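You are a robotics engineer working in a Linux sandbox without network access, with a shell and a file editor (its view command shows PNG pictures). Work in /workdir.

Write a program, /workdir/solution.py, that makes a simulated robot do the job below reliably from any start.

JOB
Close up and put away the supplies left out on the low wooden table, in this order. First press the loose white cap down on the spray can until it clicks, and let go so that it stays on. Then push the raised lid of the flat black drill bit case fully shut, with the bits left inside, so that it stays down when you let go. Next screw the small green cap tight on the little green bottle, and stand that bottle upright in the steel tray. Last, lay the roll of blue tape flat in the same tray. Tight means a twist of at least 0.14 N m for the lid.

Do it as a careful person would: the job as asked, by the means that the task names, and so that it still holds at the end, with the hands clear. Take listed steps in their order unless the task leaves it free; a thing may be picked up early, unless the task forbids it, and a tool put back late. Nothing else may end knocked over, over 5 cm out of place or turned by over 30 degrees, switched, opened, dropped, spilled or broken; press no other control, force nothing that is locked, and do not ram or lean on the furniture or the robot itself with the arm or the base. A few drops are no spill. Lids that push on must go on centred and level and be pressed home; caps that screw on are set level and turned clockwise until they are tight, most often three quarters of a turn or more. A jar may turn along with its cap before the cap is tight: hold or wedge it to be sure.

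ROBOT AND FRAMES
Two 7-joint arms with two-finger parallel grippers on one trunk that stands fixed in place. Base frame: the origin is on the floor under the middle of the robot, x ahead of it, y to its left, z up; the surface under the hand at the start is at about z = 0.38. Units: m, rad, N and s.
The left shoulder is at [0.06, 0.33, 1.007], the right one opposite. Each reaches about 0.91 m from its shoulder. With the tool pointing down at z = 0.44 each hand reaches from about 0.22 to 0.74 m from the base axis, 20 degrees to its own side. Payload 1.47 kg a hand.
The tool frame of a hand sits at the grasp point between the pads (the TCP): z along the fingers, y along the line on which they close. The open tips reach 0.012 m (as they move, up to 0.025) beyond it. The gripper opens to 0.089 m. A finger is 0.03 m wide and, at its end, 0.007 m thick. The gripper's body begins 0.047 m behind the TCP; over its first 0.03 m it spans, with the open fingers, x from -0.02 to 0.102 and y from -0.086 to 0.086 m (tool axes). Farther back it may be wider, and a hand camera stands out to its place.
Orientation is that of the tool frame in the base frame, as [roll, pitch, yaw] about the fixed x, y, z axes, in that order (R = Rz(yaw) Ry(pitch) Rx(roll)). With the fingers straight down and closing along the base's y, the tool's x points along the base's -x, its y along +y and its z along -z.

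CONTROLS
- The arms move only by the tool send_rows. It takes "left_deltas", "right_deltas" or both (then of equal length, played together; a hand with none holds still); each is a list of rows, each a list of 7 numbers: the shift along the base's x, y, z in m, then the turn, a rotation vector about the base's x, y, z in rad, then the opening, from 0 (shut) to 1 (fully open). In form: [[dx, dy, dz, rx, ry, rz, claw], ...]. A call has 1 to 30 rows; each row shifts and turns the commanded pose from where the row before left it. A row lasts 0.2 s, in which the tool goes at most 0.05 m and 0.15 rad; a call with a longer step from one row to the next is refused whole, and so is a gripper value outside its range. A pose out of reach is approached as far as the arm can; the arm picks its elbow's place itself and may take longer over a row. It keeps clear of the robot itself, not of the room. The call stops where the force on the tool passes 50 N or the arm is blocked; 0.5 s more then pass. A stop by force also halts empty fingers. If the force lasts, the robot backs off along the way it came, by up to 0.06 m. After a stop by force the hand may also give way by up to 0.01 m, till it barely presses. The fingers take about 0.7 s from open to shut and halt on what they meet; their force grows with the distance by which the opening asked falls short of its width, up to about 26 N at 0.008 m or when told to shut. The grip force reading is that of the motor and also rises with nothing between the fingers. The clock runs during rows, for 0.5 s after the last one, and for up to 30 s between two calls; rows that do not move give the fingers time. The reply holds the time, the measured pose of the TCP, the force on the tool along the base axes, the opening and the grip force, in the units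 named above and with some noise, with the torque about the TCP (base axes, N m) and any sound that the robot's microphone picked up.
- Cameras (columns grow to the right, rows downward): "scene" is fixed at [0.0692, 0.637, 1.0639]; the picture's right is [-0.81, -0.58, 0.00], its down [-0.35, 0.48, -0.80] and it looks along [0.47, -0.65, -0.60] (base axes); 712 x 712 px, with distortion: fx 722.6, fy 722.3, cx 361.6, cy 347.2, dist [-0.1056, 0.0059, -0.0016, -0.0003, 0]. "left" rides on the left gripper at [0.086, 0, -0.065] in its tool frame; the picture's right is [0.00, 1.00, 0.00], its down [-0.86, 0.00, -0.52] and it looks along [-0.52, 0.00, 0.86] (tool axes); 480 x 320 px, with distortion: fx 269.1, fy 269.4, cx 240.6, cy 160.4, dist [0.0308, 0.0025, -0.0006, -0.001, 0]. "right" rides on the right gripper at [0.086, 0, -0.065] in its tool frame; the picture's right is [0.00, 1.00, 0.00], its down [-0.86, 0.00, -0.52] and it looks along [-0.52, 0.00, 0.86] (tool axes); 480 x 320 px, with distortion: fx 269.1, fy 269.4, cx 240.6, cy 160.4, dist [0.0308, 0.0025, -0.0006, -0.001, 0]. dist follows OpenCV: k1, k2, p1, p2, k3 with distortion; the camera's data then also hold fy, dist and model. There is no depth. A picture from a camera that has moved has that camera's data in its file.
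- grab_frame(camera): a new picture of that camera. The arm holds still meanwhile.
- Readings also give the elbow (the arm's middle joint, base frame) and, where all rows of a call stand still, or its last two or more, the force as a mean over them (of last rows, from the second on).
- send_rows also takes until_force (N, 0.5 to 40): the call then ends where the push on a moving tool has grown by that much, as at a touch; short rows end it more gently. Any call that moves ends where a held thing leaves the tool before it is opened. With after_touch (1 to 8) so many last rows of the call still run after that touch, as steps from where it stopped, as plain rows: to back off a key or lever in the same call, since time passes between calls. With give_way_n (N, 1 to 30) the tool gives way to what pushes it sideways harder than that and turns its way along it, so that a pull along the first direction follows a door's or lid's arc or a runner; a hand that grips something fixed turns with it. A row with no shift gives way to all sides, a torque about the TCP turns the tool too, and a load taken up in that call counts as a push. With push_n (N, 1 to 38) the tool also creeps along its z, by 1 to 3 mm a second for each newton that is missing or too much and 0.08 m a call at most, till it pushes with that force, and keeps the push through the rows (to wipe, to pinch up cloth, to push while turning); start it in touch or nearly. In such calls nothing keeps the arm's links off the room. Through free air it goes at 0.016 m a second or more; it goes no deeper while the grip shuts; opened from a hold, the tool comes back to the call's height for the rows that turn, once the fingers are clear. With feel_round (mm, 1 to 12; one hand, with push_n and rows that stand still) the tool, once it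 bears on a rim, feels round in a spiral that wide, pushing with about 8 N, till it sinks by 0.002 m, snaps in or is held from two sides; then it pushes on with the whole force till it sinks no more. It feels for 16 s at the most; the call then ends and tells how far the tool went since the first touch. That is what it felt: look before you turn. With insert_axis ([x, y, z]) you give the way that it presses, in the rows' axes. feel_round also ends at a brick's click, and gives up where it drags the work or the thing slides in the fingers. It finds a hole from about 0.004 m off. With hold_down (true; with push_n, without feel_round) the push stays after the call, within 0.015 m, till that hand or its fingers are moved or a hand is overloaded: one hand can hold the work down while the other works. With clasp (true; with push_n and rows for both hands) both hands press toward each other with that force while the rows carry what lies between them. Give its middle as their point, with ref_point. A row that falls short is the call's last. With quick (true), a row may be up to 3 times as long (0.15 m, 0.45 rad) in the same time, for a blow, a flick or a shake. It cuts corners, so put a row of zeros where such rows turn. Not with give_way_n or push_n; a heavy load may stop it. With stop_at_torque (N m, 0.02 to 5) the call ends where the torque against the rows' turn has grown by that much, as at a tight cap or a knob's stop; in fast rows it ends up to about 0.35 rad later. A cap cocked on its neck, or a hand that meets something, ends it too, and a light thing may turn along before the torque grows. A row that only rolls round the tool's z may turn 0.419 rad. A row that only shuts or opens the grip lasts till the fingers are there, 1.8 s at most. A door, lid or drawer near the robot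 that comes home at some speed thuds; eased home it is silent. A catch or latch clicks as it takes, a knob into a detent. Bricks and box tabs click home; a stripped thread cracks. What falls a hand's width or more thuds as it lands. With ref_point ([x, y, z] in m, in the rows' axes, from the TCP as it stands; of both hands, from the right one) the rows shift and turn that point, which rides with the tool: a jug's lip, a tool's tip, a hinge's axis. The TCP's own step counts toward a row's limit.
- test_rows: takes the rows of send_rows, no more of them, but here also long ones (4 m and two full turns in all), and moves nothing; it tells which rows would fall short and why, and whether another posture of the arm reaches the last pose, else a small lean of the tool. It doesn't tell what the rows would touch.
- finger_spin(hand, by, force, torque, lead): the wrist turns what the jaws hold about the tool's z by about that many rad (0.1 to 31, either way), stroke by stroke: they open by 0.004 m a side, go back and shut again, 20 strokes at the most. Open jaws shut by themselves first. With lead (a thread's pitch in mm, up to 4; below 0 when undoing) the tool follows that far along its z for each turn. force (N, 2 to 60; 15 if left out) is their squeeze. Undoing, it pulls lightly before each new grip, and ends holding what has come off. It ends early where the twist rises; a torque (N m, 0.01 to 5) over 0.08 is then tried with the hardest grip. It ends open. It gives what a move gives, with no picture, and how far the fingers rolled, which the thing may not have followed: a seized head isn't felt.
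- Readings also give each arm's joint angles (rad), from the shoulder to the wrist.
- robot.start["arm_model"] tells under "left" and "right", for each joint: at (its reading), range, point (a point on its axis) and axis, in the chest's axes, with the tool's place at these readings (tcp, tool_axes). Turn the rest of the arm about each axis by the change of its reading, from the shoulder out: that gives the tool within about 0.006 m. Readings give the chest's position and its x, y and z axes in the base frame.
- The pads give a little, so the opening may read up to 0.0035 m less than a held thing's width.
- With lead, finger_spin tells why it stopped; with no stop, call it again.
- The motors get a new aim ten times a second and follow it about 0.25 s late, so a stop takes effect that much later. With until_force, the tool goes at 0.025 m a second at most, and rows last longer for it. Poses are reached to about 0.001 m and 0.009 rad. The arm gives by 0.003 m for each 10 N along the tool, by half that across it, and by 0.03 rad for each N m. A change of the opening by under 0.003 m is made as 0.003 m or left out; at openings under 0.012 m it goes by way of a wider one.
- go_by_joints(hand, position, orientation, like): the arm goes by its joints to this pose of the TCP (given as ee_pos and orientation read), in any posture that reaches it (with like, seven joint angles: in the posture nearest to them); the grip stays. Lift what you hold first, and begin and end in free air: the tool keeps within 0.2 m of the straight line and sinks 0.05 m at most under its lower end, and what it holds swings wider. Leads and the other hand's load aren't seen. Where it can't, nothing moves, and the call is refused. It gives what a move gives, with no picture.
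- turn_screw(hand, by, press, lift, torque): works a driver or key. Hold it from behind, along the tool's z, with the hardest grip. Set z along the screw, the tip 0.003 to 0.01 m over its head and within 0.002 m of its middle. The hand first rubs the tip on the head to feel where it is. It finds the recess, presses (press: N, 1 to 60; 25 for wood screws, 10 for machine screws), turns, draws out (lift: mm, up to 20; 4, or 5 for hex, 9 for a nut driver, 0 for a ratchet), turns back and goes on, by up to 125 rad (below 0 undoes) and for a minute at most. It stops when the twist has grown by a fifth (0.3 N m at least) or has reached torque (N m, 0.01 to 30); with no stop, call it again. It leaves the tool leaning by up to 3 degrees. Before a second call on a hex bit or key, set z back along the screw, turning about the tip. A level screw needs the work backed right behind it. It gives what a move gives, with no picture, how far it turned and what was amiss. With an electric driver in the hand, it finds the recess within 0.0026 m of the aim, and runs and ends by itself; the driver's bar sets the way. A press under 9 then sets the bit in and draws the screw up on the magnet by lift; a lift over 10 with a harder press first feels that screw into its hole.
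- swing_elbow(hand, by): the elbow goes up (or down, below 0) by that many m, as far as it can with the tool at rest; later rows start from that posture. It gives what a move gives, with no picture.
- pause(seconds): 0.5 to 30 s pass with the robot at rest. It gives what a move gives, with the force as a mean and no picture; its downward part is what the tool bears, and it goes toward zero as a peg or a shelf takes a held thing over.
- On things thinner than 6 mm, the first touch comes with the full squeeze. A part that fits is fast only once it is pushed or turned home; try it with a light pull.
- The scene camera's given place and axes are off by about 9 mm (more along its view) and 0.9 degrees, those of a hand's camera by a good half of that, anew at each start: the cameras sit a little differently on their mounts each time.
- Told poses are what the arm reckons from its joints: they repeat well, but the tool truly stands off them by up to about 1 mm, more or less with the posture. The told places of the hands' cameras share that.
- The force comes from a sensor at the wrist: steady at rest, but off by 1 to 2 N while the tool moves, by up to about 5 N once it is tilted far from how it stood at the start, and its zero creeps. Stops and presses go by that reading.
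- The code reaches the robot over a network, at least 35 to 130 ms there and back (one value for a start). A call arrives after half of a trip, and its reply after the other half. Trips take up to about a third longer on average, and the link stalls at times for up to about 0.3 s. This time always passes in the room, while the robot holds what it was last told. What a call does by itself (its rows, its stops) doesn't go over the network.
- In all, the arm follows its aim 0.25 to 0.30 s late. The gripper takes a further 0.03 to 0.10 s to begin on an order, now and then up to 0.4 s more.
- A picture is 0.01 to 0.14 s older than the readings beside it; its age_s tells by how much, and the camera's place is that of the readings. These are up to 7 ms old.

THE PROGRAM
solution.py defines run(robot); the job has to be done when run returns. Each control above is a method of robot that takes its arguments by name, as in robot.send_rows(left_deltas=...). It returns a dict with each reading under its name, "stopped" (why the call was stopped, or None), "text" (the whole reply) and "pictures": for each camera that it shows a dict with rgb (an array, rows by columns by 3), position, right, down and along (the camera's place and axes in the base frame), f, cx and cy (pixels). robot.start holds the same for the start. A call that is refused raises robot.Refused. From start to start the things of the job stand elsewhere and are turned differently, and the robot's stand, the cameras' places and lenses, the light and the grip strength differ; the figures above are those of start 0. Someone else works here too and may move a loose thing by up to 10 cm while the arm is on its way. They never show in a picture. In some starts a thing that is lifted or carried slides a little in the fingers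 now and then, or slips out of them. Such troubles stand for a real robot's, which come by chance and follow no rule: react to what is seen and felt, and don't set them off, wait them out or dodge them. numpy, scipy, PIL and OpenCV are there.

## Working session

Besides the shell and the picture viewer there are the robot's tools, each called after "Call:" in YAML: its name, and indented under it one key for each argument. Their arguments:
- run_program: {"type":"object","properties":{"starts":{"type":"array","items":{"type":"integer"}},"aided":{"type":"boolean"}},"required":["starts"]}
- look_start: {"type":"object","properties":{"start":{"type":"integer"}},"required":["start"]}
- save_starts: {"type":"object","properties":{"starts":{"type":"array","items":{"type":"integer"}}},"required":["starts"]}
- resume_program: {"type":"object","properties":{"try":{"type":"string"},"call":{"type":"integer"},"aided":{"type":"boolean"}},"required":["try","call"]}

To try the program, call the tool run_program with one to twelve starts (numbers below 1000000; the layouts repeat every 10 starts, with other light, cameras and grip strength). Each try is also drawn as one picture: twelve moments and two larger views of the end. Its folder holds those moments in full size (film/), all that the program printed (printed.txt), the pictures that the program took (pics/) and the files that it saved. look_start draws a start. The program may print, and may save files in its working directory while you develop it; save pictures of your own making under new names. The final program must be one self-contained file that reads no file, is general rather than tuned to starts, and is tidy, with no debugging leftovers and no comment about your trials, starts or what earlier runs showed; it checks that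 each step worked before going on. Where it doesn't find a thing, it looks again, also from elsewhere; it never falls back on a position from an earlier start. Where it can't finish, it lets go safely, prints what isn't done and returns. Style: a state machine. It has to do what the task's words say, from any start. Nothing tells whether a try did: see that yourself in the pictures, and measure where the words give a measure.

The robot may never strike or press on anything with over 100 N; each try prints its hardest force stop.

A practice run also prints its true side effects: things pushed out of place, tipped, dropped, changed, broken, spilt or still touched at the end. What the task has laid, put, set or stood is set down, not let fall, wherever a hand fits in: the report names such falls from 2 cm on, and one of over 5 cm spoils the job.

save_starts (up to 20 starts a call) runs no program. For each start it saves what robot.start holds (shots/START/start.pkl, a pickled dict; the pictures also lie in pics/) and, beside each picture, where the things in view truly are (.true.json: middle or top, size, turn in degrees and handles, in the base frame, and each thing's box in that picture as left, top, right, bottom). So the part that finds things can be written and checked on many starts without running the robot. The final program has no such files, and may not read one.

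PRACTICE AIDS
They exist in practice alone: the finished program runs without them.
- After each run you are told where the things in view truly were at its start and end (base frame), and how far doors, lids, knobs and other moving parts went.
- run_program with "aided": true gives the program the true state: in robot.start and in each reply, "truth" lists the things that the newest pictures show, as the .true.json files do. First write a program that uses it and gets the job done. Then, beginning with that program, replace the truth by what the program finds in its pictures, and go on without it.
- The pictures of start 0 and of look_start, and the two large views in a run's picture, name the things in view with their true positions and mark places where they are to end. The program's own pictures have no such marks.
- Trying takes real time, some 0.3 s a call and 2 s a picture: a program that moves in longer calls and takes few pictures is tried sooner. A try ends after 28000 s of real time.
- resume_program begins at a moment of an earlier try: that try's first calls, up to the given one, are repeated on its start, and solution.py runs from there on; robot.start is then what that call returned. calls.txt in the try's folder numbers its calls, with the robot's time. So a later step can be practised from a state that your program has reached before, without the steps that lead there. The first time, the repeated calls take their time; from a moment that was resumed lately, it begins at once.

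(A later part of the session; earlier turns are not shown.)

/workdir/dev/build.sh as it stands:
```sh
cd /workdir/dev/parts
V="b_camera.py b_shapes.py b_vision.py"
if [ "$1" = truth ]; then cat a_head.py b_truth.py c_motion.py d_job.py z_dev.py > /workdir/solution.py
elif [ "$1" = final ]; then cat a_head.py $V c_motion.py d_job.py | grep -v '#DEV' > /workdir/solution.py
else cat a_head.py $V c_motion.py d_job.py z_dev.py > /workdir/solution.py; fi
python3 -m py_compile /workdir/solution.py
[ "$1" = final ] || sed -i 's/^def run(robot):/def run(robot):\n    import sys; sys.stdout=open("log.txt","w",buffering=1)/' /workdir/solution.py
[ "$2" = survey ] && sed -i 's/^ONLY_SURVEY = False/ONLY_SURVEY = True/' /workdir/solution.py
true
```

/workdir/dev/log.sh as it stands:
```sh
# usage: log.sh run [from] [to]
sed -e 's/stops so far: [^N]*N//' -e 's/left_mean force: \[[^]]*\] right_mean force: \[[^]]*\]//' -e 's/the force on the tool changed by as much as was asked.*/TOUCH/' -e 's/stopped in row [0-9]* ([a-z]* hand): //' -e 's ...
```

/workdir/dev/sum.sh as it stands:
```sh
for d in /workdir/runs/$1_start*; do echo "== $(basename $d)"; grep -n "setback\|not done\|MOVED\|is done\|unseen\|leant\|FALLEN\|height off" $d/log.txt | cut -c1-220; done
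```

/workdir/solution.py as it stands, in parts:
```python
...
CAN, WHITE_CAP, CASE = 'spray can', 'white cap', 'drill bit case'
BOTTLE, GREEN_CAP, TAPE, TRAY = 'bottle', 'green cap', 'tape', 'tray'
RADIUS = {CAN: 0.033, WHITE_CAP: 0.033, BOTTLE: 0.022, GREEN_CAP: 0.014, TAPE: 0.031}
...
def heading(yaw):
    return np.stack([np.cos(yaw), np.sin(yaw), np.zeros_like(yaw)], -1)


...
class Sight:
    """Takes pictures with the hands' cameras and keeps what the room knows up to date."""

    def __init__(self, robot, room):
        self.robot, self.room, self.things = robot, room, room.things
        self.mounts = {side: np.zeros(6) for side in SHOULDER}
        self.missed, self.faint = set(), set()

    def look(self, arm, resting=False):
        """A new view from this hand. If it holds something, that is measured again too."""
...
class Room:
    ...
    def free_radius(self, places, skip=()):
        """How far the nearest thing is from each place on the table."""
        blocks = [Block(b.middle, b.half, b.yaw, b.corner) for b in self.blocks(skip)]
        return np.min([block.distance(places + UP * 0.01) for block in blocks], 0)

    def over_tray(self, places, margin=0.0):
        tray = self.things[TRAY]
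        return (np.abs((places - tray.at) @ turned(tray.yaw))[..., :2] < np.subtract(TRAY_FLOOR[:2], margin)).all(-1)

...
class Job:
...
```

Call:
run_program:
  starts: [113,114,115,116,117,118,119,120,121,122,123,124]

```text
start 113: the program ran to its end; ended at 470 s after 323 calls; force stops 0; side effects: none; picture: runs/042_start113/film.png
truly, at the start (base frame, m): spray can middle [0.337, -0.251, 0.469], turned 43.0 degrees; drill bit case lid middle [0.545, 0.11, 0.428], turned to 100.0 degrees (shut 0.0, open 120.0); empty oil bottle middle [0.709, 0.258, 0.444], turned 143.0 degrees; bolt dish top [0.417, -0.084, 0.384], turned -74.0 degrees; insulating tape middle [0.43, 0.22, 0.389], turned -90.0 degrees; box bolt middle [0.459, -0.082, 0.39], turned -109.0 degrees; box bolt middle [0.445, -0.034, 0.39], turned -109.0 degrees; parts tray middle [0.417, -0.084, 0.392], turned -74.0 degrees; drill bit middle [0.496, 0.12, 0.387], turned -90.0 degrees; drill bit middle [0.51, 0.115, 0.387], turned -90.0 degrees; job sheet middle [0.556, 0.235, 0.381], its own corners [[0.511, 0.314, 0.38], [0.466, 0.219, 0.381], [0.601, 0.157, 0.38], [0.645, 0.252, 0.38]], 100% lying open; drill bit case middle [0.51, 0.11, 0.39], turned -90.0 degrees; drill bit middle [0.524, 0.11, 0.387], turned -90.0 degrees; lid middle [0.57, 0.35, 0.388], turned -90.0 degrees; lid middle [0.28, -0.07, 0.406], turned -90.0 degrees
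truly, at the end (base frame, m): spray can middle [0.336, -0.251, 0.469], turned 43.0 degrees; drill bit case lid middle [0.512, 0.108, 0.403], turned to -0.0 degrees (shut 0.0, open 120.0); empty oil bottle middle [0.396, -0.045, 0.448], turned 150.0 degrees; bolt dish top [0.417, -0.084, 0.384], turned -74.0 degrees; insulating tape middle [0.426, -0.117, 0.393], turned -57.0 degrees; lid middle [0.336, -0.251, 0.553], turned -88.0 degrees; lid middle [0.396, -0.045, 0.508], turned -121.0 degrees; seat lock hook middle [0.35, 0.74, 0.724], slid to -0.0 (shut 0.0, open 0.012); parts tray middle [0.417, -0.084, 0.392], turned -74.0 degrees; box bolt middle [0.459, -0.082, 0.39], turned -109.0 degrees; box bolt middle [0.445, -0.034, 0.39], turned -109.0 degrees; job sheet middle [0.556, 0.235, 0.381], its own corners [[0.511, 0.314, 0.38], [0.466, 0.219, 0.381], [0.601, 0.157, 0.38], [0.645, 0.252, 0.38]], 100% lying open
truly, parts that move: drill bit case lid turns from 0 (shut) to 120 (open) degrees: 100 at the start, -0 to 100 on the way, -0 at the end; seat lock hook slides from 0 (shut) to 12 (open) mm: -0 at the start, -0 to -0 on the way, -0 at the end

start 114: the program ran to its end; ended at 408 s after 314 calls; force stops 0; side effects: none; picture: runs/042_start114/film.png
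truly, at the start (base frame, m): spray can middle [0.568, -0.135, 0.469], turned -37.0 degrees; drill bit case lid middle [0.545, 0.06, 0.428], turned to 100.0 degrees (shut 0.0, open 120.0); empty oil bottle middle [0.656, 0.106, 0.444], turned -82.0 degrees; bolt dish top [0.346, 0.022, 0.384], turned -79.0 degrees; insulating tape middle [0.43, 0.17, 0.389], turned -90.0 degrees; lid middle [0.57, 0.3, 0.388], turned -90.0 degrees; job sheet middle [0.556, 0.185, 0.381], its own corners [[0.511, 0.264, 0.38], [0.466, 0.169, 0.381], [0.601, 0.107, 0.38], [0.645, 0.202, 0.38]], 100% lying open; lid middle [0.28, -0.12, 0.406], turned -90.0 degrees; box bolt middle [0.388, 0.021, 0.39], turned -114.0 degrees; parts tray middle [0.346, 0.022, 0.392], turned -79.0 degrees; drill bit middle [0.496, 0.07, 0.387], turned -90.0 degrees; drill bit middle [0.51, 0.065, 0.387], turned -90.0 degrees; box bolt middle [0.379, 0.07, 0.39], turned -114.0 degrees; drill bit case middle [0.51, 0.06, 0.39], turned -90.0 degrees
truly, at the end (base frame, m): spray can middle [0.568, -0.135, 0.469], turned -37.0 degrees; drill bit case lid middle [0.51, 0.059, 0.403], turned to -0.0 degrees (shut 0.0, open 120.0); empty oil bottle middle [0.329, 0.062, 0.448], turned -83.0 degrees; bolt dish top [0.346, 0.022, 0.384], turned -79.0 degrees; insulating tape middle [0.352, -0.012, 0.393], turned -116.0 degrees; lid middle [0.568, -0.135, 0.553], turned 29.0 degrees; lid middle [0.329, 0.062, 0.508], turned -128.0 degrees
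truly, parts that move: drill bit case lid turns from 0 (shut) to 120 (open) degrees: 100 at the start, -0 to 100 on the way, -0 at the end

start 115: the program ran to its end; ended at 437 s after 321 calls; force stops 0; side effects: none; picture: runs/042_start115/film.png
truly, at the start (base frame, m): spray can middle [0.597, -0.023, 0.469], turned -78.0 degrees; drill bit case lid middle [0.545, 0.06, 0.428], turned to 100.0 degrees (shut 0.0, open 120.0); empty oil bottle middle [0.656, 0.16, 0.444], turned 107.0 degrees; bolt dish top [0.356, 0.036, 0.384], turned 92.0 degrees; insulating tape middle [0.43, 0.17, 0.389], turned -90.0 degrees; lid middle [0.57, 0.3, 0.388], turned -90.0 degrees; job sheet middle [0.556, 0.185, 0.381], its own corners [[0.511, 0.264, 0.38], [0.466, 0.169, 0.381], [0.601, 0.107, 0.38], [0.645, 0.202, 0.38]], 100% lying open; drill bit middle [0.496, 0.07, 0.387], turned -90.0 degrees; lid middle [0.28, -0.12, 0.406], turned -90.0 degrees; drill bit middle [0.51, 0.065, 0.387], turned -90.0 degrees; drill bit case middle [0.51, 0.06, 0.39], turned -90.0 degrees; drill bit middle [0.524, 0.06, 0.387], turned -90.0 degrees; box bolt middle [0.314, 0.044, 0.39], turned 57.0 degrees; parts tray middle [0.356, 0.036, 0.392], turned 92.0 degrees; box bolt middle [0.317, -0.006, 0.39], turned 57.0 degrees
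truly, at the end (base frame, m): spray can middle [0.597, -0.023, 0.469], turned -78.0 degrees; drill bit case lid middle [0.511, 0.059, 0.403], turned to -0.0 degrees (shut 0.0, open 120.0); empty oil bottle middle [0.369, -0.008, 0.448], turned -21.0 degrees; bolt dish top [0.356, 0.036, 0.384], turned 92.0 degrees; insulating tape middle [0.355, 0.071, 0.393], turned 56.0 degrees; lid middle [0.369, -0.008, 0.508], turned -70.0 degrees; lid middle [0.597, -0.023, 0.553], turned 23.0 degrees
truly, parts that move: drill bit case lid turns from 0 (shut) to 120 (open) degrees: 100 at the start, -0 to 100 on the way, -0 at the end

start 116: the program ran to its end; ended at 515 s after 373 calls; force stops 0; side effects: none; picture: runs/042_start116/film.png
truly, at the start (base frame, m): spray can middle [0.498, -0.139, 0.469], turned 89.0 degrees; drill bit case lid middle [0.545, 0.01, 0.428], turned to 100.0 degrees (shut 0.0, open 120.0); empty oil bottle middle [0.685, 0.08, 0.444], turned 95.0 degrees; bolt dish top [0.29, -0.02, 0.384], turned -91.0 degrees; insulating tape middle [0.419, 0.006, 0.389], turned -74.0 degrees; lid middle [0.57, 0.25, 0.388], turned -90.0 degrees; job sheet middle [0.556, 0.136, 0.381], its own corners [[0.511, 0.214, 0.38], [0.466, 0.119, 0.381], [0.6, 0.057, 0.38], [0.645, 0.152, 0.38]], 100% lying open; drill bit middle [0.496, 0.02, 0.387], turned -90.0 degrees; drill bit middle [0.51, 0.015, 0.387], turned -90.0 degrees; drill bit middle [0.524, 0.01, 0.387], turned -90.0 degrees; drill bit case middle [0.51, 0.01, 0.39], turned -90.0 degrees; box bolt middle [0.332, 0.02, 0.39], turned -126.0 degrees; lid middle [0.28, -0.17, 0.406], turned -90.0 degrees; box bolt middle [0.331, -0.03, 0.39], turned -126.0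 degrees; parts tray middle [0.29, -0.02, 0.392], turned -91.0 degrees; seat lock hook middle [0.35, 0.64, 0.724], slid to -0.0 (shut 0.0, open 0.012)
truly, at the end (base frame, m): spray can middle [0.498, -0.139, 0.469], turned 89.0 degrees; drill bit case lid middle [0.511, 0.009, 0.403], turned to -0.0 degrees (shut 0.0, open 120.0); empty oil bottle middle [0.281, 0.023, 0.448], turned 119.0 degrees; bolt dish top [0.29, -0.02, 0.384], turned -91.0 degrees; insulating tape middle [0.29, -0.055, 0.393], turned -149.0 degrees; lid middle [0.498, -0.139, 0.553], turned -83.0 degrees; seat lock hook middle [0.35, 0.64, 0.724], slid to -0.0 (shut 0.0, open 0.012); lid middle [0.281, 0.023, 0.508], turned -146.0 degrees
truly, parts that move: drill bit case lid turns from 0 (shut) to 120 (open) degrees: 100 at the start, -0 to 100 on the way, -0 at the end; seat lock hook slides from 0 (shut) to 12 (open) mm: -0 at the start, -0 to -0 on the way, -0 at the end

start 117: the program ran to its end; ended at 417 s after 317 calls; force stops 0; side effects: none; picture: runs/042_start117/film.png
truly, at the start (base frame, m): spray can middle [0.46, -0.164, 0.469], turned -158.0 degrees; drill bit case lid middle [0.545, 0.11, 0.428], turned to 100.0 degrees (shut 0.0, open 120.0); empty oil bottle middle [0.726, 0.166, 0.444], turned -2.0 degrees; bolt dish top [0.374, 0.085, 0.384], turned 81.0 degrees; insulating tape middle [0.43, 0.22, 0.389], turned -90.0 degrees; lid middle [0.28, -0.07, 0.406], turned -90.0 degrees; box bolt middle [0.335, 0.101, 0.39], turned 46.0 degrees; drill bit middle [0.496, 0.12, 0.387], turned -90.0 degrees; parts tray middle [0.374, 0.085, 0.392], turned 81.0 degrees; job sheet middle [0.556, 0.235, 0.381], its own corners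 [[0.511, 0.314, 0.38], [0.466, 0.219, 0.381], [0.601, 0.157, 0.38], [0.645, 0.252, 0.38]], 100% lying open; drill bit middle [0.51, 0.115, 0.387], turned -90.0 degrees; lid middle [0.57, 0.35, 0.388], turned -90.0 degrees; drill bit case middle [0.51, 0.11, 0.39], turned -90.0 degrees; box bolt middle [0.327, 0.051, 0.39], turned 46.0 degrees; drill bit middle [0.524, 0.11, 0.387], turned -90.0 degrees
truly, at the end (base frame, m): spray can middle [0.459, -0.163, 0.469], turned -158.0 degrees; drill bit case lid middle [0.512, 0.109, 0.403], turned to -0.0 degrees (shut 0.0, open 120.0); empty oil bottle middle [0.377, 0.04, 0.448], turned -34.0 degrees; bolt dish top [0.374, 0.085, 0.384], turned 81.0 degrees; insulating tape middle [0.38, 0.119, 0.393], turned 38.0 degrees; lid middle [0.459, -0.163, 0.553], turned 19.0 degrees; lid middle [0.377, 0.04, 0.508], turned -146.0 degrees
truly, parts that move: drill bit case lid turns from 0 (shut) to 120 (open) degrees: 100 at the start, -0 to 100 on the way, -0 at the end

start 118: the program ran to its end; ended at 406 s after 306 calls; force stops 0; side effects: none; picture: runs/042_start118/film.png
truly, at the start (base frame, m): spray can middle [0.598, -0.285, 0.469], turned -28.0 degrees; drill bit case lid middle [0.545, -0.19, 0.428], turned to 100.0 degrees (shut 0.0, open 120.0); empty oil bottle middle [0.726, -0.116, 0.444], turned 1.0 degrees; bolt dish top [0.361, -0.234, 0.384], turned 147.0 degrees; insulating tape middle [0.395, -0.079, 0.389], turned -22.0 degrees; lid middle [0.57, 0.05, 0.388], turned -90.0 degrees; lid middle [0.28, -0.37, 0.406], turned -90.0 degrees; box bolt middle [0.372, -0.291, 0.39], turned 112.0 degrees; job sheet middle [0.556, -0.065, 0.381], its own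 corners [[0.511, 0.014, 0.38], [0.466, -0.081, 0.381], [0.6, -0.143, 0.38], [0.645, -0.048, 0.38]], 100% lying open
truly, at the end (base frame, m): spray can middle [0.599, -0.284, 0.469], turned -28.0 degrees; drill bit case lid middle [0.51, -0.19, 0.403], turned to -0.0 degrees (shut 0.0, open 120.0); empty oil bottle middle [0.404, -0.252, 0.448], turned -8.0 degrees; bolt dish top [0.361, -0.234, 0.384], turned 147.0 degrees; insulating tape middle [0.336, -0.218, 0.393], turned -13.0 degrees; seat lock hook middle [0.35, 0.44, 0.724], slid to -0.0 (shut 0.0, open 0.012); lid middle [0.404, -0.252, 0.508], turned -132.0 degrees; lid middle [0.599, -0.284, 0.553], turned 43.0 degrees; fuel cap middle [0.35, 0.588, 0.714], turned -90.0 degrees; box bolt middle [0.372, -0.291, 0.39], turned 112.0 degrees; box bolt middle [0.331, -0.263, 0.39], turned 112.0 degrees
truly, parts that move: drill bit case lid turns from 0 (shut) to 120 (open) degrees: 100 at the start, -0 to 100 on the way, -0 at the end; seat lock hook slides from 0 (shut) to 12 (open) mm: -0 at the start, -0 to -0 on the way, -0 at the end

start 119: the program ran to its end; ended at 440 s after 311 calls; force stops 0; side effects: none; picture: runs/042_start119/film.png
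truly, at the start (base frame, m): spray can middle [0.502, -0.241, 0.469], turned 53.0 degrees; drill bit case lid middle [0.545, 0.01, 0.428], turned to 100.0 degrees (shut 0.0, open 120.0); empty oil bottle middle [0.665, 0.084, 0.444], turned -69.0 degrees; bolt dish top [0.299, -0.017, 0.384], turned -21.0 degrees; insulating tape middle [0.43, 0.12, 0.389], turned -90.0 degrees; lid middle [0.57, 0.25, 0.388], turned -90.0 degrees; lid middle [0.28, -0.17, 0.406], turned -90.0 degrees; job sheet middle [0.556, 0.135, 0.381], its own corners [[0.511, 0.214, 0.38], [0.466, 0.119, 0.381], [0.6, 0.057, 0.38], [0.645, 0.152, 0.38]], 100% lying open; drill bit case middle [0.51, 0.01, 0.39], turned -90.0 degrees; drill bit middle [0.524, 0.01, 0.387], turned -90.0 degrees; drill bit middle [0.51, 0.015, 0.387], turned -90.0 degrees; drill bit middle [0.496, 0.02, 0.387], turned -90.0 degrees; box bolt middle [0.322, 0.018, 0.39], turned -56.0 degrees; box bolt middle [0.276, 0.036, 0.39], turned -56.0 degrees; parts tray middle [0.299, -0.017, 0.392], turned -21.0 degrees; seat lock hook middle [0.35, 0.64, 0.724], slid to -0.0 (shut 0.0, open 0.012)
truly, at the end (base frame, m): spray can middle [0.5, -0.239, 0.469], turned 54.0 degrees; drill bit case lid middle [0.512, 0.008, 0.403], turned to -0.0 degrees (shut 0.0, open 120.0); empty oil bottle middle [0.254, -0.009, 0.448], turned 52.0 degrees; bolt dish top [0.299, -0.017, 0.384], turned -21.0 degrees; insulating tape middle [0.324, -0.032, 0.393], turned 46.0 degrees; lid middle [0.5, -0.239, 0.553], turned 23.0 degrees; seat lock hook middle [0.35, 0.64, 0.724], slid to -0.0 (shut 0.0, open 0.012); lid middle [0.254, -0.009, 0.508], turned -138.0 degrees
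truly, parts that move: drill bit case lid turns from 0 (shut) to 120 (open) degrees: 100 at the start, -0 to 100 on the way, -0 at the end; seat lock hook slides from 0 (shut) to 12 (open) mm: -0 at the start, -0 to -0 on the way, -0 at the end

start 120: the program ran to its end; ended at 444 s after 311 calls; force stops 0; side effects: none; picture: runs/042_start120/film.png
truly, at the start (base frame, m): spray can middle [0.383, -0.396, 0.469], turned 67.0 degrees; drill bit case lid middle [0.545, 0.01, 0.428], turned to 100.0 degrees (shut 0.0, open 120.0); empty oil bottle middle [0.7, 0.169, 0.444], turned -156.0 degrees; bolt dish top [0.311, 0.009, 0.384], turned -5.0 degrees; insulating tape middle [0.409, 0.137, 0.389], turned -175.0 degrees; lid middle [0.28, -0.17, 0.406], turned -90.0 degrees; job sheet middle [0.556, 0.135, 0.381], its own corners [[0.511, 0.214, 0.38], [0.466, 0.119, 0.381], [0.6, 0.057, 0.38], [0.645, 0.152, 0.38]], 100% lying open; box bolt middle [0.324, 0.049, 0.39], turned -40.0 degrees; drill bit middle [0.496, 0.02, 0.387], turned -90.0 degrees; lid middle [0.57, 0.25, 0.388], turned -90.0 degrees; drill bit middle [0.51, 0.015, 0.387], turned -90.0 degrees; drill bit case middle [0.51, 0.01, 0.39], turned -90.0 degrees; drill bit middle [0.524, 0.01, 0.387], turned -90.0 degrees; parts tray middle [0.311, 0.009, 0.392], turned -5.0 degrees
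truly, at the end (base frame, m): spray can middle [0.382, -0.396, 0.469], turned 67.0 degrees; drill bit case lid middle [0.51, 0.009, 0.403], turned to -0.0 degrees (shut 0.0, open 120.0); empty oil bottle middle [0.267, 0.002, 0.448], turned -165.0 degrees; bolt dish top [0.311, 0.009, 0.384], turned -5.0 degrees; insulating tape middle [0.341, 0.006, 0.393], turned -127.0 degrees; lid middle [0.382, -0.396, 0.553], turned -98.0 degrees; lid middle [0.267, 0.002, 0.508], turned -172.0 degrees; box bolt middle [0.324, 0.049, 0.39], turned -40.0 degrees; job sheet middle [0.556, 0.135, 0.381], its own corners [[0.511, 0.214, 0.38], [0.466, 0.119, 0.381], [0.6, 0.057, 0.38], [0.645, 0.152, 0.38]], 100% lying open
truly, parts that move: drill bit case lid turns from 0 (shut) to 120 (open) degrees: 100 at the start, -0 to 100 on the way, -0 at the end

start 121: the program ran to its end; ended at 407 s after 310 calls; force stops 0; side effects: none; picture: runs/042_start121/film.png
truly, at the start (base frame, m): spray can middle [0.518, -0.203, 0.469], turned -45.0 degrees; drill bit case lid middle [0.545, 0.01, 0.428], turned to 100.0 degrees (shut 0.0, open 120.0); empty oil bottle middle [0.678, -0.028, 0.444], turned 129.0 degrees; bolt dish top [0.311, -0.003, 0.384], turned 83.0 degrees; insulating tape middle [0.43, 0.12, 0.389], turned -90.0 degrees; lid middle [0.57, 0.25, 0.388], turned -90.0 degrees; job sheet middle [0.556, 0.136, 0.381], its own corners [[0.511, 0.214, 0.38], [0.466, 0.119, 0.381], [0.6, 0.057, 0.38], [0.645, 0.152, 0.38]], 100% lying open; drill bit middle [0.496, 0.02, 0.387], turned -90.0 degrees; drill bit middle [0.51, 0.015, 0.387], turned -90.0 degrees; drill bit middle [0.524, 0.01, 0.387], turned -90.0 degrees; drill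 bit case middle [0.51, 0.01, 0.39], turned -90.0 degrees; lid middle [0.28, -0.17, 0.406], turned -90.0 degrees; parts tray middle [0.311, -0.003, 0.392], turned 83.0 degrees; box bolt middle [0.271, 0.011, 0.39], turned 48.0 degrees; box bolt middle [0.265, -0.038, 0.39], turned 48.0 degrees
truly, at the end (base frame, m): spray can middle [0.519, -0.203, 0.469], turned -45.0 degrees; drill bit case lid middle [0.511, 0.009, 0.403], turned to -0.0 degrees (shut 0.0, open 120.0); empty oil bottle middle [0.316, -0.048, 0.448], turned 132.0 degrees; bolt dish top [0.311, -0.003, 0.384], turned 83.0 degrees; insulating tape middle [0.315, 0.032, 0.393], turned -39.0 degrees; lid middle [0.519, -0.203, 0.553], turned 13.0 degrees; seat lock hook middle [0.35, 0.64, 0.724], slid to -0.0 (shut 0.0, open 0.012); lid middle [0.316, -0.048, 0.508], turned -134.0 degrees
truly, parts that move: drill bit case lid turns from 0 (shut) to 120 (open) degrees: 100 at the start, -0 to 100 on the way, -0 at the end; seat lock hook slides from 0 (shut) to 12 (open) mm: -0 at the start, -0 to -0 on the way, -0 at the end

start 122: the program ran to its end; ended at 438 s after 310 calls; force stops 0; side effects: none; picture: runs/042_start122/film.png
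truly, at the start (base frame, m): spray can middle [0.37, -0.26, 0.469], turned -153.0 degrees; drill bit case lid middle [0.595, 0.06, 0.428], turned to 100.0 degrees (shut 0.0, open 120.0); empty oil bottle middle [0.72, 0.187, 0.444], turned -28.0 degrees; bolt dish top [0.405, 0.012, 0.384], turned -177.0 degrees; insulating tape middle [0.432, 0.17, 0.389], turned 88.0 degrees; lid middle [0.33, -0.12, 0.406], turned -90.0 degrees; box bolt middle [0.447, -0.027, 0.39], turned 147.0 degrees; box bolt middle [0.397, -0.03, 0.39], turned 148.0 degrees; parts tray middle [0.405, 0.012, 0.392], turned -177.0 degrees; drill bit case middle [0.56, 0.06, 0.39], turned -90.0 degrees; drill bit middle [0.56, 0.065, 0.387], turned -90.0 degrees; drill bit middle [0.574, 0.06, 0.387], turned -90.0 degrees; drill bit middle [0.546, 0.07, 0.387], turned -90.0 degrees; lid middle [0.62, 0.3, 0.388], turned -90.0 degrees; job sheet middle [0.606, 0.186, 0.381], its own corners [[0.561, 0.264, 0.38], [0.516, 0.169, 0.381], [0.65, 0.107, 0.38], [0.695, 0.202, 0.38]], 100% lying open
truly, at the end (base frame, m): spray can middle [0.37, -0.261, 0.469], turned -153.0 degrees; drill bit case lid middle [0.56, 0.06, 0.403], turned to -0.0 degrees (shut 0.0, open 120.0); empty oil bottle middle [0.449, 0.024, 0.448], turned -131.0 degrees; bolt dish top [0.405, 0.012, 0.384], turned -177.0 degrees; insulating tape middle [0.375, 0.015, 0.393], turned 10.0 degrees; lid middle [0.37, -0.261, 0.553], turned -89.0 degrees; lid middle [0.449, 0.024, 0.508], turned 0.0 degrees; box bolt middle [0.397, -0.03, 0.39], turned 148.0 degrees; box bolt middle [0.447, -0.027, 0.39], turned 147.0 degrees
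truly, parts that move: drill bit case lid turns from 0 (shut) to 120 (open) degrees: 100 at the start, -0 to 100 on the way, -0 at the end

start 123: the program ran to its end; ended at 431 s after 311 calls; force stops 0; side effects: none; picture: runs/042_start123/film.png
truly, at the start (base frame, m): spray can middle [0.337, -0.251, 0.469], turned 43.0 degrees; drill bit case lid middle [0.545, 0.11, 0.428], turned to 100.0 degrees (shut 0.0, open 120.0); empty oil bottle middle [0.709, 0.258, 0.444], turned 143.0 degrees; bolt dish top [0.417, -0.084, 0.384], turned -74.0 degrees; insulating tape middle [0.43, 0.22, 0.389], turned -90.0 degrees; box bolt middle [0.459, -0.082, 0.39], turned -109.0 degrees; box bolt middle [0.445, -0.034, 0.39], turned -109.0 degrees; parts tray middle [0.417, -0.084, 0.392], turned -74.0 degrees; lid middle [0.28, -0.07, 0.406], turned -90.0 degrees; drill bit case middle [0.51, 0.11, 0.39], turned -90.0 degrees; drill bit middle [0.524, 0.11, 0.387], turned -90.0 degrees; drill bit middle [0.51, 0.115, 0.387], turned -90.0 degrees; drill bit middle [0.496, 0.12, 0.387], turned -90.0 degrees
truly, at the end (base frame, m): spray can middle [0.337, -0.251, 0.469], turned 43.0 degrees; drill bit case lid middle [0.511, 0.109, 0.403], turned to -0.0 degrees (shut 0.0, open 120.0); empty oil bottle middle [0.397, -0.045, 0.448], turned 150.0 degrees; bolt dish top [0.417, -0.084, 0.384], turned -74.0 degrees; insulating tape middle [0.427, -0.119, 0.393], turned -90.0 degrees; lid middle [0.337, -0.251, 0.553], turned -88.0 degrees; lid middle [0.397, -0.045, 0.508], turned -115.0 degrees; parts tray middle [0.417, -0.084, 0.392], turned -74.0 degrees; box bolt middle [0.459, -0.082, 0.39], turned -109.0 degrees; box bolt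 middle [0.445, -0.034, 0.39], turned -109.0 degrees; job sheet middle [0.556, 0.236, 0.381], its own corners [[0.511, 0.314, 0.38], [0.466, 0.219, 0.381], [0.6, 0.157, 0.38], [0.645, 0.252, 0.38]], 100% lying open
truly, parts that move: drill bit case lid turns from 0 (shut) to 120 (open) degrees: 100 at the start, -0 to 100 on the way, -0 at the end

start 124: the program ran to its end; ended at 453 s after 323 calls; force stops 0; side effects: none; picture: runs/042_start124/film.png
truly, at the start (base frame, m): spray can middle [0.568, -0.135, 0.469], turned -37.0 degrees; drill bit case lid middle [0.545, 0.06, 0.428], turned to 100.0 degrees (shut 0.0, open 120.0); empty oil bottle middle [0.656, 0.106, 0.444], turned -82.0 degrees; bolt dish top [0.346, 0.022, 0.384], turned -79.0 degrees; insulating tape middle [0.43, 0.17, 0.389], turned -90.0 degrees; lid middle [0.28, -0.12, 0.406], turned -90.0 degrees; box bolt middle [0.388, 0.021, 0.39], turned -114.0 degrees; lid middle [0.57, 0.3, 0.388], turned -90.0 degrees; parts tray middle [0.346, 0.022, 0.392], turned -79.0 degrees; box bolt middle [0.379, 0.07, 0.39], turned -114.0 degrees; job sheet middle [0.556, 0.186, 0.381], its own corners [[0.511, 0.264, 0.38], [0.466, 0.169, 0.381], [0.6, 0.107, 0.38], [0.645, 0.202, 0.38]], 100% lying open; drill bit case middle [0.51, 0.06, 0.39], turned -90.0 degrees; drill bit middle [0.524, 0.06, 0.387], turned -90.0 degrees; drill bit middle [0.51, 0.065, 0.387], turned -90.0 degrees; drill bit middle [0.496, 0.07, 0.387], turned -90.0 degrees
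truly, at the end (base frame, m): spray can middle [0.568, -0.135, 0.469], turned -37.0 degrees; drill bit case lid middle [0.511, 0.062, 0.403], turned to -0.0 degrees (shut 0.0, open 120.0); empty oil bottle middle [0.33, 0.063, 0.448], turned -83.0 degrees; bolt dish top [0.346, 0.022, 0.384], turned -79.0 degrees; insulating tape middle [0.346, -0.005, 0.393], turned -38.0 degrees; lid middle [0.568, -0.135, 0.553], turned -29.0 degrees; lid middle [0.33, 0.063, 0.508], turned -138.0 degrees
truly, parts that move: drill bit case lid turns from 0 (shut) to 120 (open) degrees: 100 at the start, -0 to 100 on the way, -0 at the end
```

```bash
cd /workdir/dev; sh sum.sh 042 2>&1 | head -40; cat /tmp/mk_sum.txt; wc -l /tmp/mk_10_130.out
```

```text
== 042_start113
450:the job is done
== 042_start114
96:    HELD white cap unseen 
449:the job is done
== 042_start115
452:the job is done
== 042_start116
371:  setback: the tape slipped from the fingers
528:the job is done
== 042_start117
439:the job is done
== 042_start118
430:the job is done
== 042_start119
441:the job is done
== 042_start120
440:the job is done
== 042_start121
444:the job is done
== 042_start122
432:the job is done
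== 042_start123
433:the job is done
== 042_start124
457:the job is done
63 /tmp/mk_10_130.out
```

```bash
cd /workdir/dev; sh log.sh 042_start116 355 385 2>&1 | cut -c1-260 | head -40; echo; sh log.sh 042_start114 85 112 2>&1 | cut -c1-220 | head -40; cat ../runs/042_start116/printed.txt | head; ls ../runs/042_start116
```

```text
355 l 329.9 [0.4201,0.0026,0.4397] yaw -3.13 tilt 0.00 F [0.4,-1.0,0.2] Tz -0.01 o 0.0861 q [0.9,1.4,-0.1,1.6,0.7,0.2,0.2]
356 look 45
357 SEE tape reach 0.008 [0.4179 0.0058 0.38  ]   [0.8] 
358 l 332.3 [0.4195,0.0047,0.4046] yaw -3.13 tilt 0.00 F [0.0,-1.0,-0.1] Tz -0.01 o 0.0861 q [0.9,1.5,-0.1,1.5,0.7,0.2,0.2]
359 look 46
360 SEE tape reach 0.008 [0.4184 0.005  0.38  ]   [0.78] 
361 l 333.3 [0.4191,0.0036,0.4048] yaw -3.13 tilt 0.00 F [0.0,-0.8,0.0] Tz 0.01 o 0.0861 q [0.9,1.5,-0.1,1.5,0.7,0.2,0.2]
362 l 334.1 [0.4194,0.0048,0.4047] yaw -3.13 tilt 0.00 F [0.2,-1.1,0.1] Tz 0.0 o 0.0861 q [0.9,1.5,-0.1,1.5,0.7,0.2,0.2]
363 l 335.9 [0.4195,0.0047,0.4049] yaw -3.13 tilt 0.00 F [0.1,-0.7,0.1] Tz 0.0 o 0.0593 q [0.9,1.5,-0.1,1.5,0.7,0.2,0.2]
364 look 47
365 HELD tape 0.78 [0.1 0.9 0. ] lean -0.00 
366 l 337.1 [0.4185,0.0048,0.4297] yaw -3.13 tilt 0.00 F [-0.2,-0.8,-0.5] Tz 0.0 o 0.0593 q [0.9,1.4,-0.1,1.6,0.7,0.2,0.2]
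367 look 48
368 HELD tape 0.73 [-0.3 -0.  -0. ] lean -0.00 
369 try left cost 8.61 [ 0.2907 -0.0558  0.4089  1.05    0.    ]
370 l 339.6 [0.4189,0.0047,0.5444] yaw -3.13 tilt 0.00 F [0.0,-1.0,-0.3] Tz 0.0 o 0.0 q [1.0,1.0,-0.2,1.9,0.7,0.2,0.2] the held thing left the tool; the commanded pose is now the measured one
371 setback: the tape slipped from the fingers
372 recover
373 l 341.0 [0.4189,0.0049,0.5444] yaw -3.13 tilt 0.01 F [0.0,-0.8,0.0] Tz 0.01 o 0.012 q [1.0,1.0,-0.2,1.9,0.7,0.3,0.2]
374 r 341.8 [0.3895,-0.2856,0.7801] yaw -0.42 tilt 0.00 F [0.5,-0.5,0.1] Tz -0.01 o 0.0889 q [-0.3,-0.1,0.5,2.7,0.0,0.4,-2.6]
375 l 343.3 [0.4191,0.0042,0.6407] yaw -3.13 tilt 0.00 F [-0.2,-0.8,0.3] Tz -0.01 o 0.012 q [1.1,0.8,-0.3,2.1,0.6,0.4,0.3]
376 l 348.5 [0.3886,0.3251,0.7805] yaw 0.53 tilt 0.01 F [-0.2,-0.8,0.1] Tz 0.0 o 0.012 q [0.3,-0.1,-0.3,2.8,-0.0,0.4,-2.6]
377 l 349.9 [0.3889,0.3246,0.7805] yaw 0.53 tilt 0.01 F [-0.2,-0.9,0.0] Tz -0.01 o 0.0889 q [0.3,-0.1,-0.3,2.8,-0.0,0.4,-2.6]
378 r 350.7 [0.3895,-0.2855,0.7801] yaw -0.42 tilt 0.00 F [0.5,-0.4,-0.1] Tz -0.01 o 0.0889 q [-0.3,-0.1,0.5,2.7,0.0,0.4,-2.6]
379 survey
380 l 352.8 [0.4194,0.2255,0.7608] yaw 0.26 tilt 0.01 F [-0.2,-0.8,-0.5] Tz 0.0 o 0.0889 q [0.4,0.1,-0.1,2.6,0.0,0.4,-2.6]
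381 take up [ 0.403  0.129 -0.113  2.604  0.028  0.401 -2.613] [-0.2719  0.2454  0.5     2.4394 -0.0366  0.6632 -2.618 ]
382 l 354.4 [0.4202,0.2257,0.7602] yaw 0.27 tilt 0.20 F [0.1,-0.8,-0.2] Tz -0.03 o 0.0889 q [-0.3,0.2,0.5,2.4,-0.0,0.7,-2.6]
383 l 356.1 [0.4197,0.2241,0.7594] yaw 0.27 tilt 0.20 F [0.0,-0.9,-0.2] Tz -0.03 o 0.0889 q [-0.3,0.2,0.5,2.4,-0.0,0.7,-2.6]
384 look 49
385 r 357.6 [0.4194,-0.1855,0.7596] yaw -0.17 tilt 0.01 F [0.3,-0.7,-0.2] Tz -0.01 o 0.0889 q [-0.2,0.2,0.5,2.5,-0.2,0.4,-2.4]

85 HELD white cap 0.40 [-2.1 -0.5  1. ] lean 0.00 
86 fit white cap
87 try right cost 1.52 [ 0.5676 -0.1364  0.5638 -0.9     0.6   ]
88 r 98.4 [0.2772,-0.122,0.6225] yaw -3.00 tilt 0.60 F [0.1,-0.2,-0.1] Tz -0.01 o 0.0575 q [0.2,0.8,0.4,2.3,-0.0,0.7,0.4]
89 r 102.8 [0.5674,-0.1364,0.6219] yaw -0.89 tilt 0.60 F [-0.5,0.3,-0.1] Tz 0.03 o 0.0575 q [0.4,0.9,0.1,1.8,-1.2,0.7,-0.7]
90 look 15
91 HELD white cap 0.29 [0.  0.2 0.1] lean -0.00 
92 SEE spray can reach 0.012 [ 0.568  -0.1355  0.38  ]   [0.51 1.   0.41] 
93 r 104.5 [0.569,-0.1369,0.6018] yaw -0.90 tilt 0.60 F [-0.4,-0.1,-0.1] Tz 0.05 o 0.0649 q [0.4,1.0,0.1,1.8,-1.3,0.7,-0.6]
94 r 105.3 [0.5681,-0.1359,0.6034] yaw -0.90 tilt 0.60 F [-0.4,-0.2,0.1] Tz 0.05 o 0.0649 q [0.4,1.0,0.1,1.8,-1.3,0.7,-0.6]
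95 look 16
96 HELD white cap unseen 
97 SEE spray can reach 0.008 [ 0.5672 -0.1346  0.38  ]   [0.54 1.   0.55] 
98 r 106.5 [0.5667,-0.1353,0.6035] yaw -0.90 tilt 0.60 F [0.0,0.0,-0.1] Tz 0.0 o 0.0649 q [0.4,1.0,0.1,1.8,-1.3,0.7,-0.6]
99 r 109.1 [0.5668,-0.1359,0.5654] yaw -0.89 tilt 0.61 F [0.3,-0.8,0.9] Tz 0.05 o 0.0649 q [0.4,1.1,0.1,1.7,-1.3,0.7,-0.6] TOUCH
100 lowered True height 1.7
101 r 109.9 [0.5679,-0.1361,0.5648] yaw -0.90 tilt 0.61 F [-0.9,-1.8,4.7] Tz 0.05 o 0.0649 q [0.4,1.1,0.1,1.7,-1.3,0.7,-0.6]
102 r 110.7 [0.5682,-0.136,0.5647] yaw -0.90 tilt 0.61 F [-1.3,-2.3,8.4] Tz 0.04 o 0.0649 q [0.4,1.1,0.1,1.7,-1.3,0.7,-0.6]
103 r 111.5 [0.5689,-0.1362,0.5637] yaw -0.90 tilt 0.60 F [-2.0,-2.9,11.3] Tz 0.12 o 0.0649 q [0.4,1.1,0.1,1.7,-1.3,0.7,-0.6] heard: snap
104 r 112.5 [0.5678,-0.1359,0.5637] yaw -0.90 tilt 0.61 F [0.7,-1.1,2.9] Tz 0.03 o 0.0649 q [0.4,1.1,0.1,1.7,-1.3,0.7,-0.6]
105 r 113.7 [0.5675,-0.1351,0.5628] yaw -0.90 tilt 0.60 F [-0.4,0.0,0.0] Tz 0.04 o 0.0887 q [0.4,1.1,0.1,1.7,-1.3,0.7,-0.6]
106 r 115.5 [0.5679,-0.1355,0.6325] yaw -0.90 tilt 0.60 F [-0.7,0.2,0.2] Tz 0.04 o 0.0887 q [0.4,0.9,0.1,1.8,-1.2,0.7,-0.7]
107 look 17
108 SEE spray can reach 0.012 [ 0.5681 -0.1356  0.38  ]  closed [ 0.43 -0.64  0.99] 
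109 shut case
110 r 116.7 [0.5679,-0.1355,0.6393] yaw -0.90 tilt 0.60 F [-0.5,0.2,-0.1] Tz 0.04 o 0.0887 q [0.4,0.9,0.1,1.8,-1.2,0.7,-0.7]
111 r 118.9 [0.3899,-0.2304,0.7785] yaw -0.25 tilt 0.01 F [-0.6,-0.3,-0.3] Tz 0.0 o 0.0887 q [-0.5,-0.0,0.8,2.7,0.0,0.4,-2.6]
112 try left cost 0.63 [ 0.5092  0.0596  0.4298 -0.      0.    ]
calls.txt
film
film.png
log.txt
pics
printed.txt
shots.seq
solution.py
```

```bash
cd /workdir/dev; grep -n "33[5-9]\.\|34[01]\." ../runs/042_start116/calls.txt | cut -c1-300 | head; sh log.sh 042_start116 385 470 2>&1 | grep -v "^[0-9]* [lr] " | cut -c1-200 | head -50; for d in ../runs/0*_start*; do if grep -q "slipped" $d/log.txt 2>/dev/null; then echo $d; grep -B4 "slipped" $d/log.txt | grep " [lr] \|slipped" | cut -c1-150; fi; done 2>&1 | head -70
```

```text
247:247 335.9 s send_rows
248:248 336.0 s grab_frame
249:249 337.1 s send_rows
250:250 337.2 s grab_frame
251:251 338.0 s test_rows
252:252 339.6 s send_rows
253:253 341.0 s send_rows
254:254 341.8 s send_rows
255:255 341.9 s test_rows
386 take up [-0.169  0.199  0.52   2.543 -0.241  0.443 -2.409] [-0.1724  0.2811  0.5     2.3919 -0.0628  0.6798 -2.597 ]
389 look 50
391 try left cost 0.24 [ 0.55   0.145  0.74  -0.011 -0.05 ]
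393 look 51
394 try left cost 0.65 [ 0.45    0.105   0.74    1.5767 -0.3   ]
396 look 52
397 try left cost 0.48 [ 0.55   0.145  0.74   3.439 -0.1  ]
399 look 53
402 take up [-0.016  0.227  0.248  2.436  0.065  0.656 -2.698] [-0.2719  0.2454  0.5     2.4394 -0.0366  0.6632 -2.618 ]
406 try right cost 0.38 [ 0.33   -0.335   0.74   -0.5685 -0.2   ]
408 look 54
409 try right cost 0.56 [ 0.39   -0.055   0.74   -1.4053 -0.3   ]
411 look 55
412 try right cost 0.49 [ 0.49   -0.095   0.74   -3.2998 -0.1   ]
414 look 56
417 take up [ 0.15   0.255  0.183  2.389  0.077  0.679 -2.714] [-0.1724  0.2811  0.5     2.3919 -0.0628  0.6798 -2.597 ]
421 SEE tray reach 0.65 [ 0.2895 -0.0187  0.38  ] yaw 1.56  [0.59] 
422 SEE spray can reach 0.65 [ 0.4975 -0.1383  0.38  ]  closed [0.68 0.54 1.  ] 
423 SEE bottle reach 0.65 [0.2805 0.0242 0.384 ]  closed [0.55 0.53 1.  ] 
424 SEE drill bit case reach 0.65 [0.5122 0.0094 0.38  ] yaw -0.00 closed [0.8  1.   0.7  0.5  0.46 0.41 0.46 0.37 0.85 0.69 0.53 0.51 0.51 0.47 0.34] 
425 SEE tape reach 0.65 [0.3916 0.0319 0.38  ]   [0.83] 
426 SEE green cap reach 0.65 [0.2979 0.0333 0.384 ]   [0.24] 
427 SEE white cap reach 0.65 [0.3093 0.0268 0.384 ]   [0.31] 
428 stow tape
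429 grasp left 0.0 cost 10.33 yaws 3.3 1.05 (np.float64(0.0),array([ 1. , 1.4,-0. , 1.7,-0.3,-0. ,-0.8]))
430 grasp left 0.15 cost 10.60 yaws 3.3 1.05 (np.float64(0.1),array([ 1.1, 1.4,-0. , 1.6,-0.5, 0.2,-0.5]))
431 grasp left 0.3 cost 12.74 yaws 3.3 1.05 (np.float64(0.19),array([ 1.1, 1.4,-0. , 1.5,-0.7, 0.4,-0.4]))
432 grasp left 0.45 cost 16.52 yaws 3.75 1.05 (np.float64(0.25),array([ 1.1, 1.5, 0.1, 1.4,-0.8, 0.7,-0.3]))
433 grasp left 0.6 cost 19.28 yaws 3.9 2.55 (np.float64(0.26),array([ 0.8, 1.7, 0.3, 1.1,-0.2, 1. , 0.3]))
434 grasp right 0.0 cost 10.78 yaws -3.0 1.05 (np.float64(0.0),array([ 1.1, 1.5,-0.4, 1.8,-1.2,-0.4,-1.9]))
435 grasp right 0.15 cost 11.71 yaws -3.0 1.05 None
436 grasp right 0.3 cost 15.40 yaws -3.0 -3.75 (np.float64(0.01),array([ 0.4, 1.4, 0.3, 2. , 0.4,-0.1, 0.7]))
437 grasp right 0.45 cost 18.22 yaws -2.55 -3.75 (np.float64(0.05),array([0.3,1.5,0.4,1.9,0.4,0. ,0.6]))
438 try left cost 10.33 [0.3916 0.0319 0.405  3.3    0.    ]
442 look 57
443 SEE tape reach 0.012 [0.3917 0.03   0.38  ]   [0.79] 
445 look 58
446 SEE tape reach 0.008 [0.3912 0.0302 0.38  ]   [0.79] 
448 look 59
449 SEE tape reach 0.008 [0.3914 0.03   0.38  ]   [0.78] 
451 look 60
452 HELD tape 0.77 [0.1 0.8 0. ] lean -0.01 
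454 look 61
455 HELD tape 0.76 [-0.   0.2  0.5] lean -0.01 
456 try left cost 9.20 [ 0.2901 -0.054   0.4082  1.05    0.    ]
461 look 62
462 HELD tape 0.75 [-0.1 -0.1 -1.1] lean -0.01 
463 SEE tray reach 0.012 [ 0.2905 -0.0191  0.38  ] yaw 1.56  [0.65] 
465 look 63
466 HELD tape 0.73 [-0.2 -0.3  0. ] lean -0.00 
../runs/021_start20
    l 75.3 [0.6966, 0.1693, 0.5456] yaw -0.00 tilt 0.30 F [-0.1, 0.6, -0.7] Tz -0.02 o 0.0461 q [0.1, 1.3, 0.1, 1.4, -0.7, 0.2, -2.3]
    l 77.5 [0.6971, 0.1686, 0.5106] yaw -0.00 tilt 0.30 F [0.0, 0.4, -0.5] Tz 0.0 o 0.0461 q [0.1, 1.4, 0.1, 1.2, -0.7, 0.2, -2.3]
    l 78.8 [0.6971, 0.1687, 0.5111] yaw 0.00 tilt 0.30 F [0.1, 0.4, 0.9] Tz 0.01 o 0.0265 q [0.1, 1.4, 0.1, 1.2, -0.7, 0.2, -2.3]
    l 80.0 [0.6959, 0.169, 0.5353] yaw 0.00 tilt 0.30 F [0.1, 0.5, -0.3] Tz -0.01 o 0.0 q [0.1, 1.3, 0.1, 1.3, -0.7, 0.2, -2.3] stopped in row 2 (left
  setback: the bottle slipped from the fingers
../runs/024_start30
    l 160.8 [0.6996, 0.1694, 0.5106] yaw -0.00 tilt 0.15 F [0.0, -0.3, 0.4] Tz 0.0 o 0.0456 q [0.1, 1.5, 0.2, 1.1, -0.5, 0.5, -2.6]
    l 162.1 [0.7017, 0.1691, 0.5144] yaw 0.00 tilt 0.15 F [-0.2, -0.4, 4.8] Tz 0.01 o 0.024 q [0.1, 1.5, 0.2, 1.1, -0.5, 0.5, -2.6]
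    l 163.5 [0.6994, 0.1697, 0.5358] yaw -0.00 tilt 0.15 F [0.1, -0.6, 0.4] Tz 0.01 o 0.0 q [0.1, 1.4, 0.2, 1.2, -0.4, 0.5, -2.6] stopped in row 2 (le
  setback: the bottle slipped from the fingers
../runs/024_start33
    r 327.1 [0.4279, 0.2163, 0.4396] yaw 0.89 tilt 0.46 F [0.3, 0.0, 0.1] Tz 0.04 o 0.0 q [0.9, 1.7, -0.0, 1.0, -0.7, -0.0, -2.4] stopped in row 1 (ri
  setback: the tape slipped from the fingers
../runs/036_start77
    l 365.1 [0.4296, 0.219, 0.4604] yaw 1.80 tilt 0.00 F [0.1, 0.3, 0.3] Tz 0.0 o 0.0144 q [0.3, 1.2, -0.0, 2.1, -0.3, -0.2, -0.8] stopped in row 2 (l
  setback: the tape slipped from the fingers
../runs/038_start96
    l 160.7 [0.682, 0.0802, 0.5192] yaw 0.00 tilt 0.15 F [0.0, 0.0, 0.4] Tz 0.01 o 0.022 q [0.3, 1.5, 0.2, 1.0, -0.5, 0.5, -2.5]
    l 162.3 [0.6817, 0.0797, 0.5446] yaw 0.00 tilt 0.15 F [0.2, 0.1, 0.4] Tz 0.01 o 0.0 q [0.3, 1.4, 0.2, 1.1, -0.5, 0.5, -2.5] stopped in row 2 (left
  setback: the bottle slipped from the fingers
    l 455.2 [0.4181, 0.0044, 0.4053] yaw -3.14 tilt 0.01 F [0.0, 0.0, 0.1] Tz 0.0 o 0.0593 q [0.9, 1.5, -0.1, 1.5, 0.7, 0.2, 0.2]
    l 456.8 [0.418, 0.0043, 0.43] yaw -3.14 tilt 0.01 F [-0.2, 0.4, 0.4] Tz 0.01 o 0.0 q [0.9, 1.4, -0.1, 1.6, 0.7, 0.2, 0.2] stopped in row 2 (left h
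  setback: the tape slipped from the fingers
../runs/042_start116
    l 339.6 [0.4189, 0.0047, 0.5444] yaw -3.13 tilt 0.00 F [0.0, -1.0, -0.3] Tz 0.0 o 0.0 q [1.0, 1.0, -0.2, 1.9, 0.7, 0.2, 0.2] stopped in row 5 (lef
  setback: the tape slipped from the fingers
```

```bash
cd /workdir/dev; cat > parts/z_shift.py <<'E'


_approach = Job.approach
def approach_shifted(self, name, plan):
    if not hasattr(self, 'rng'):
        self.rng = np.random.default_rng(int(self.link.robot.start['pictures']['scene']['rgb'].sum())); self.shifted = set()
    key = (name, self.tight)
    if key not in self.shifted and self.hold is None and self.rng.random() < 0.75:
        thing = self.things[name]
        for _ in range(200):
            at = thing.at + self.rng.uniform(0.03, 0.1) * heading(np.float64(self.rng.uniform(0, 6.28)))
            depth = self.room.wall[1] - at @ heading(self.room.wall[0])
            skip = [name] + ([BOTTLE] if name == TRAY and self.room.over_tray(self.things.get(BOTTLE, thing).at) else [])
            if 0.08 < depth < 0.39 and at[0] > 0.26 and self.room.free_radius(at[None], skip)[0] > RADIUS.get(name, 0.065) + 0.015:
                print('  setback (note) SHIFTED', name, thing.at, at)
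                self.things[name] = replace(thing, at=at, yaw=thing.yaw + (name in (CASE, TRAY)) * self.rng.uniform(-0.3, 0.3))
                break
    self.shifted.add(key)
    return _approach(self, name, plan)
Job.approach = approach_shifted
E
sh build.sh vision; cat parts/z_shift.py >> ../solution.py; python3 -m py_compile ../solution.py; cat /tmp/mk_sum.txt; wc -l /tmp/mk_10_130.out
```

```text
74 /tmp/mk_10_130.out
```

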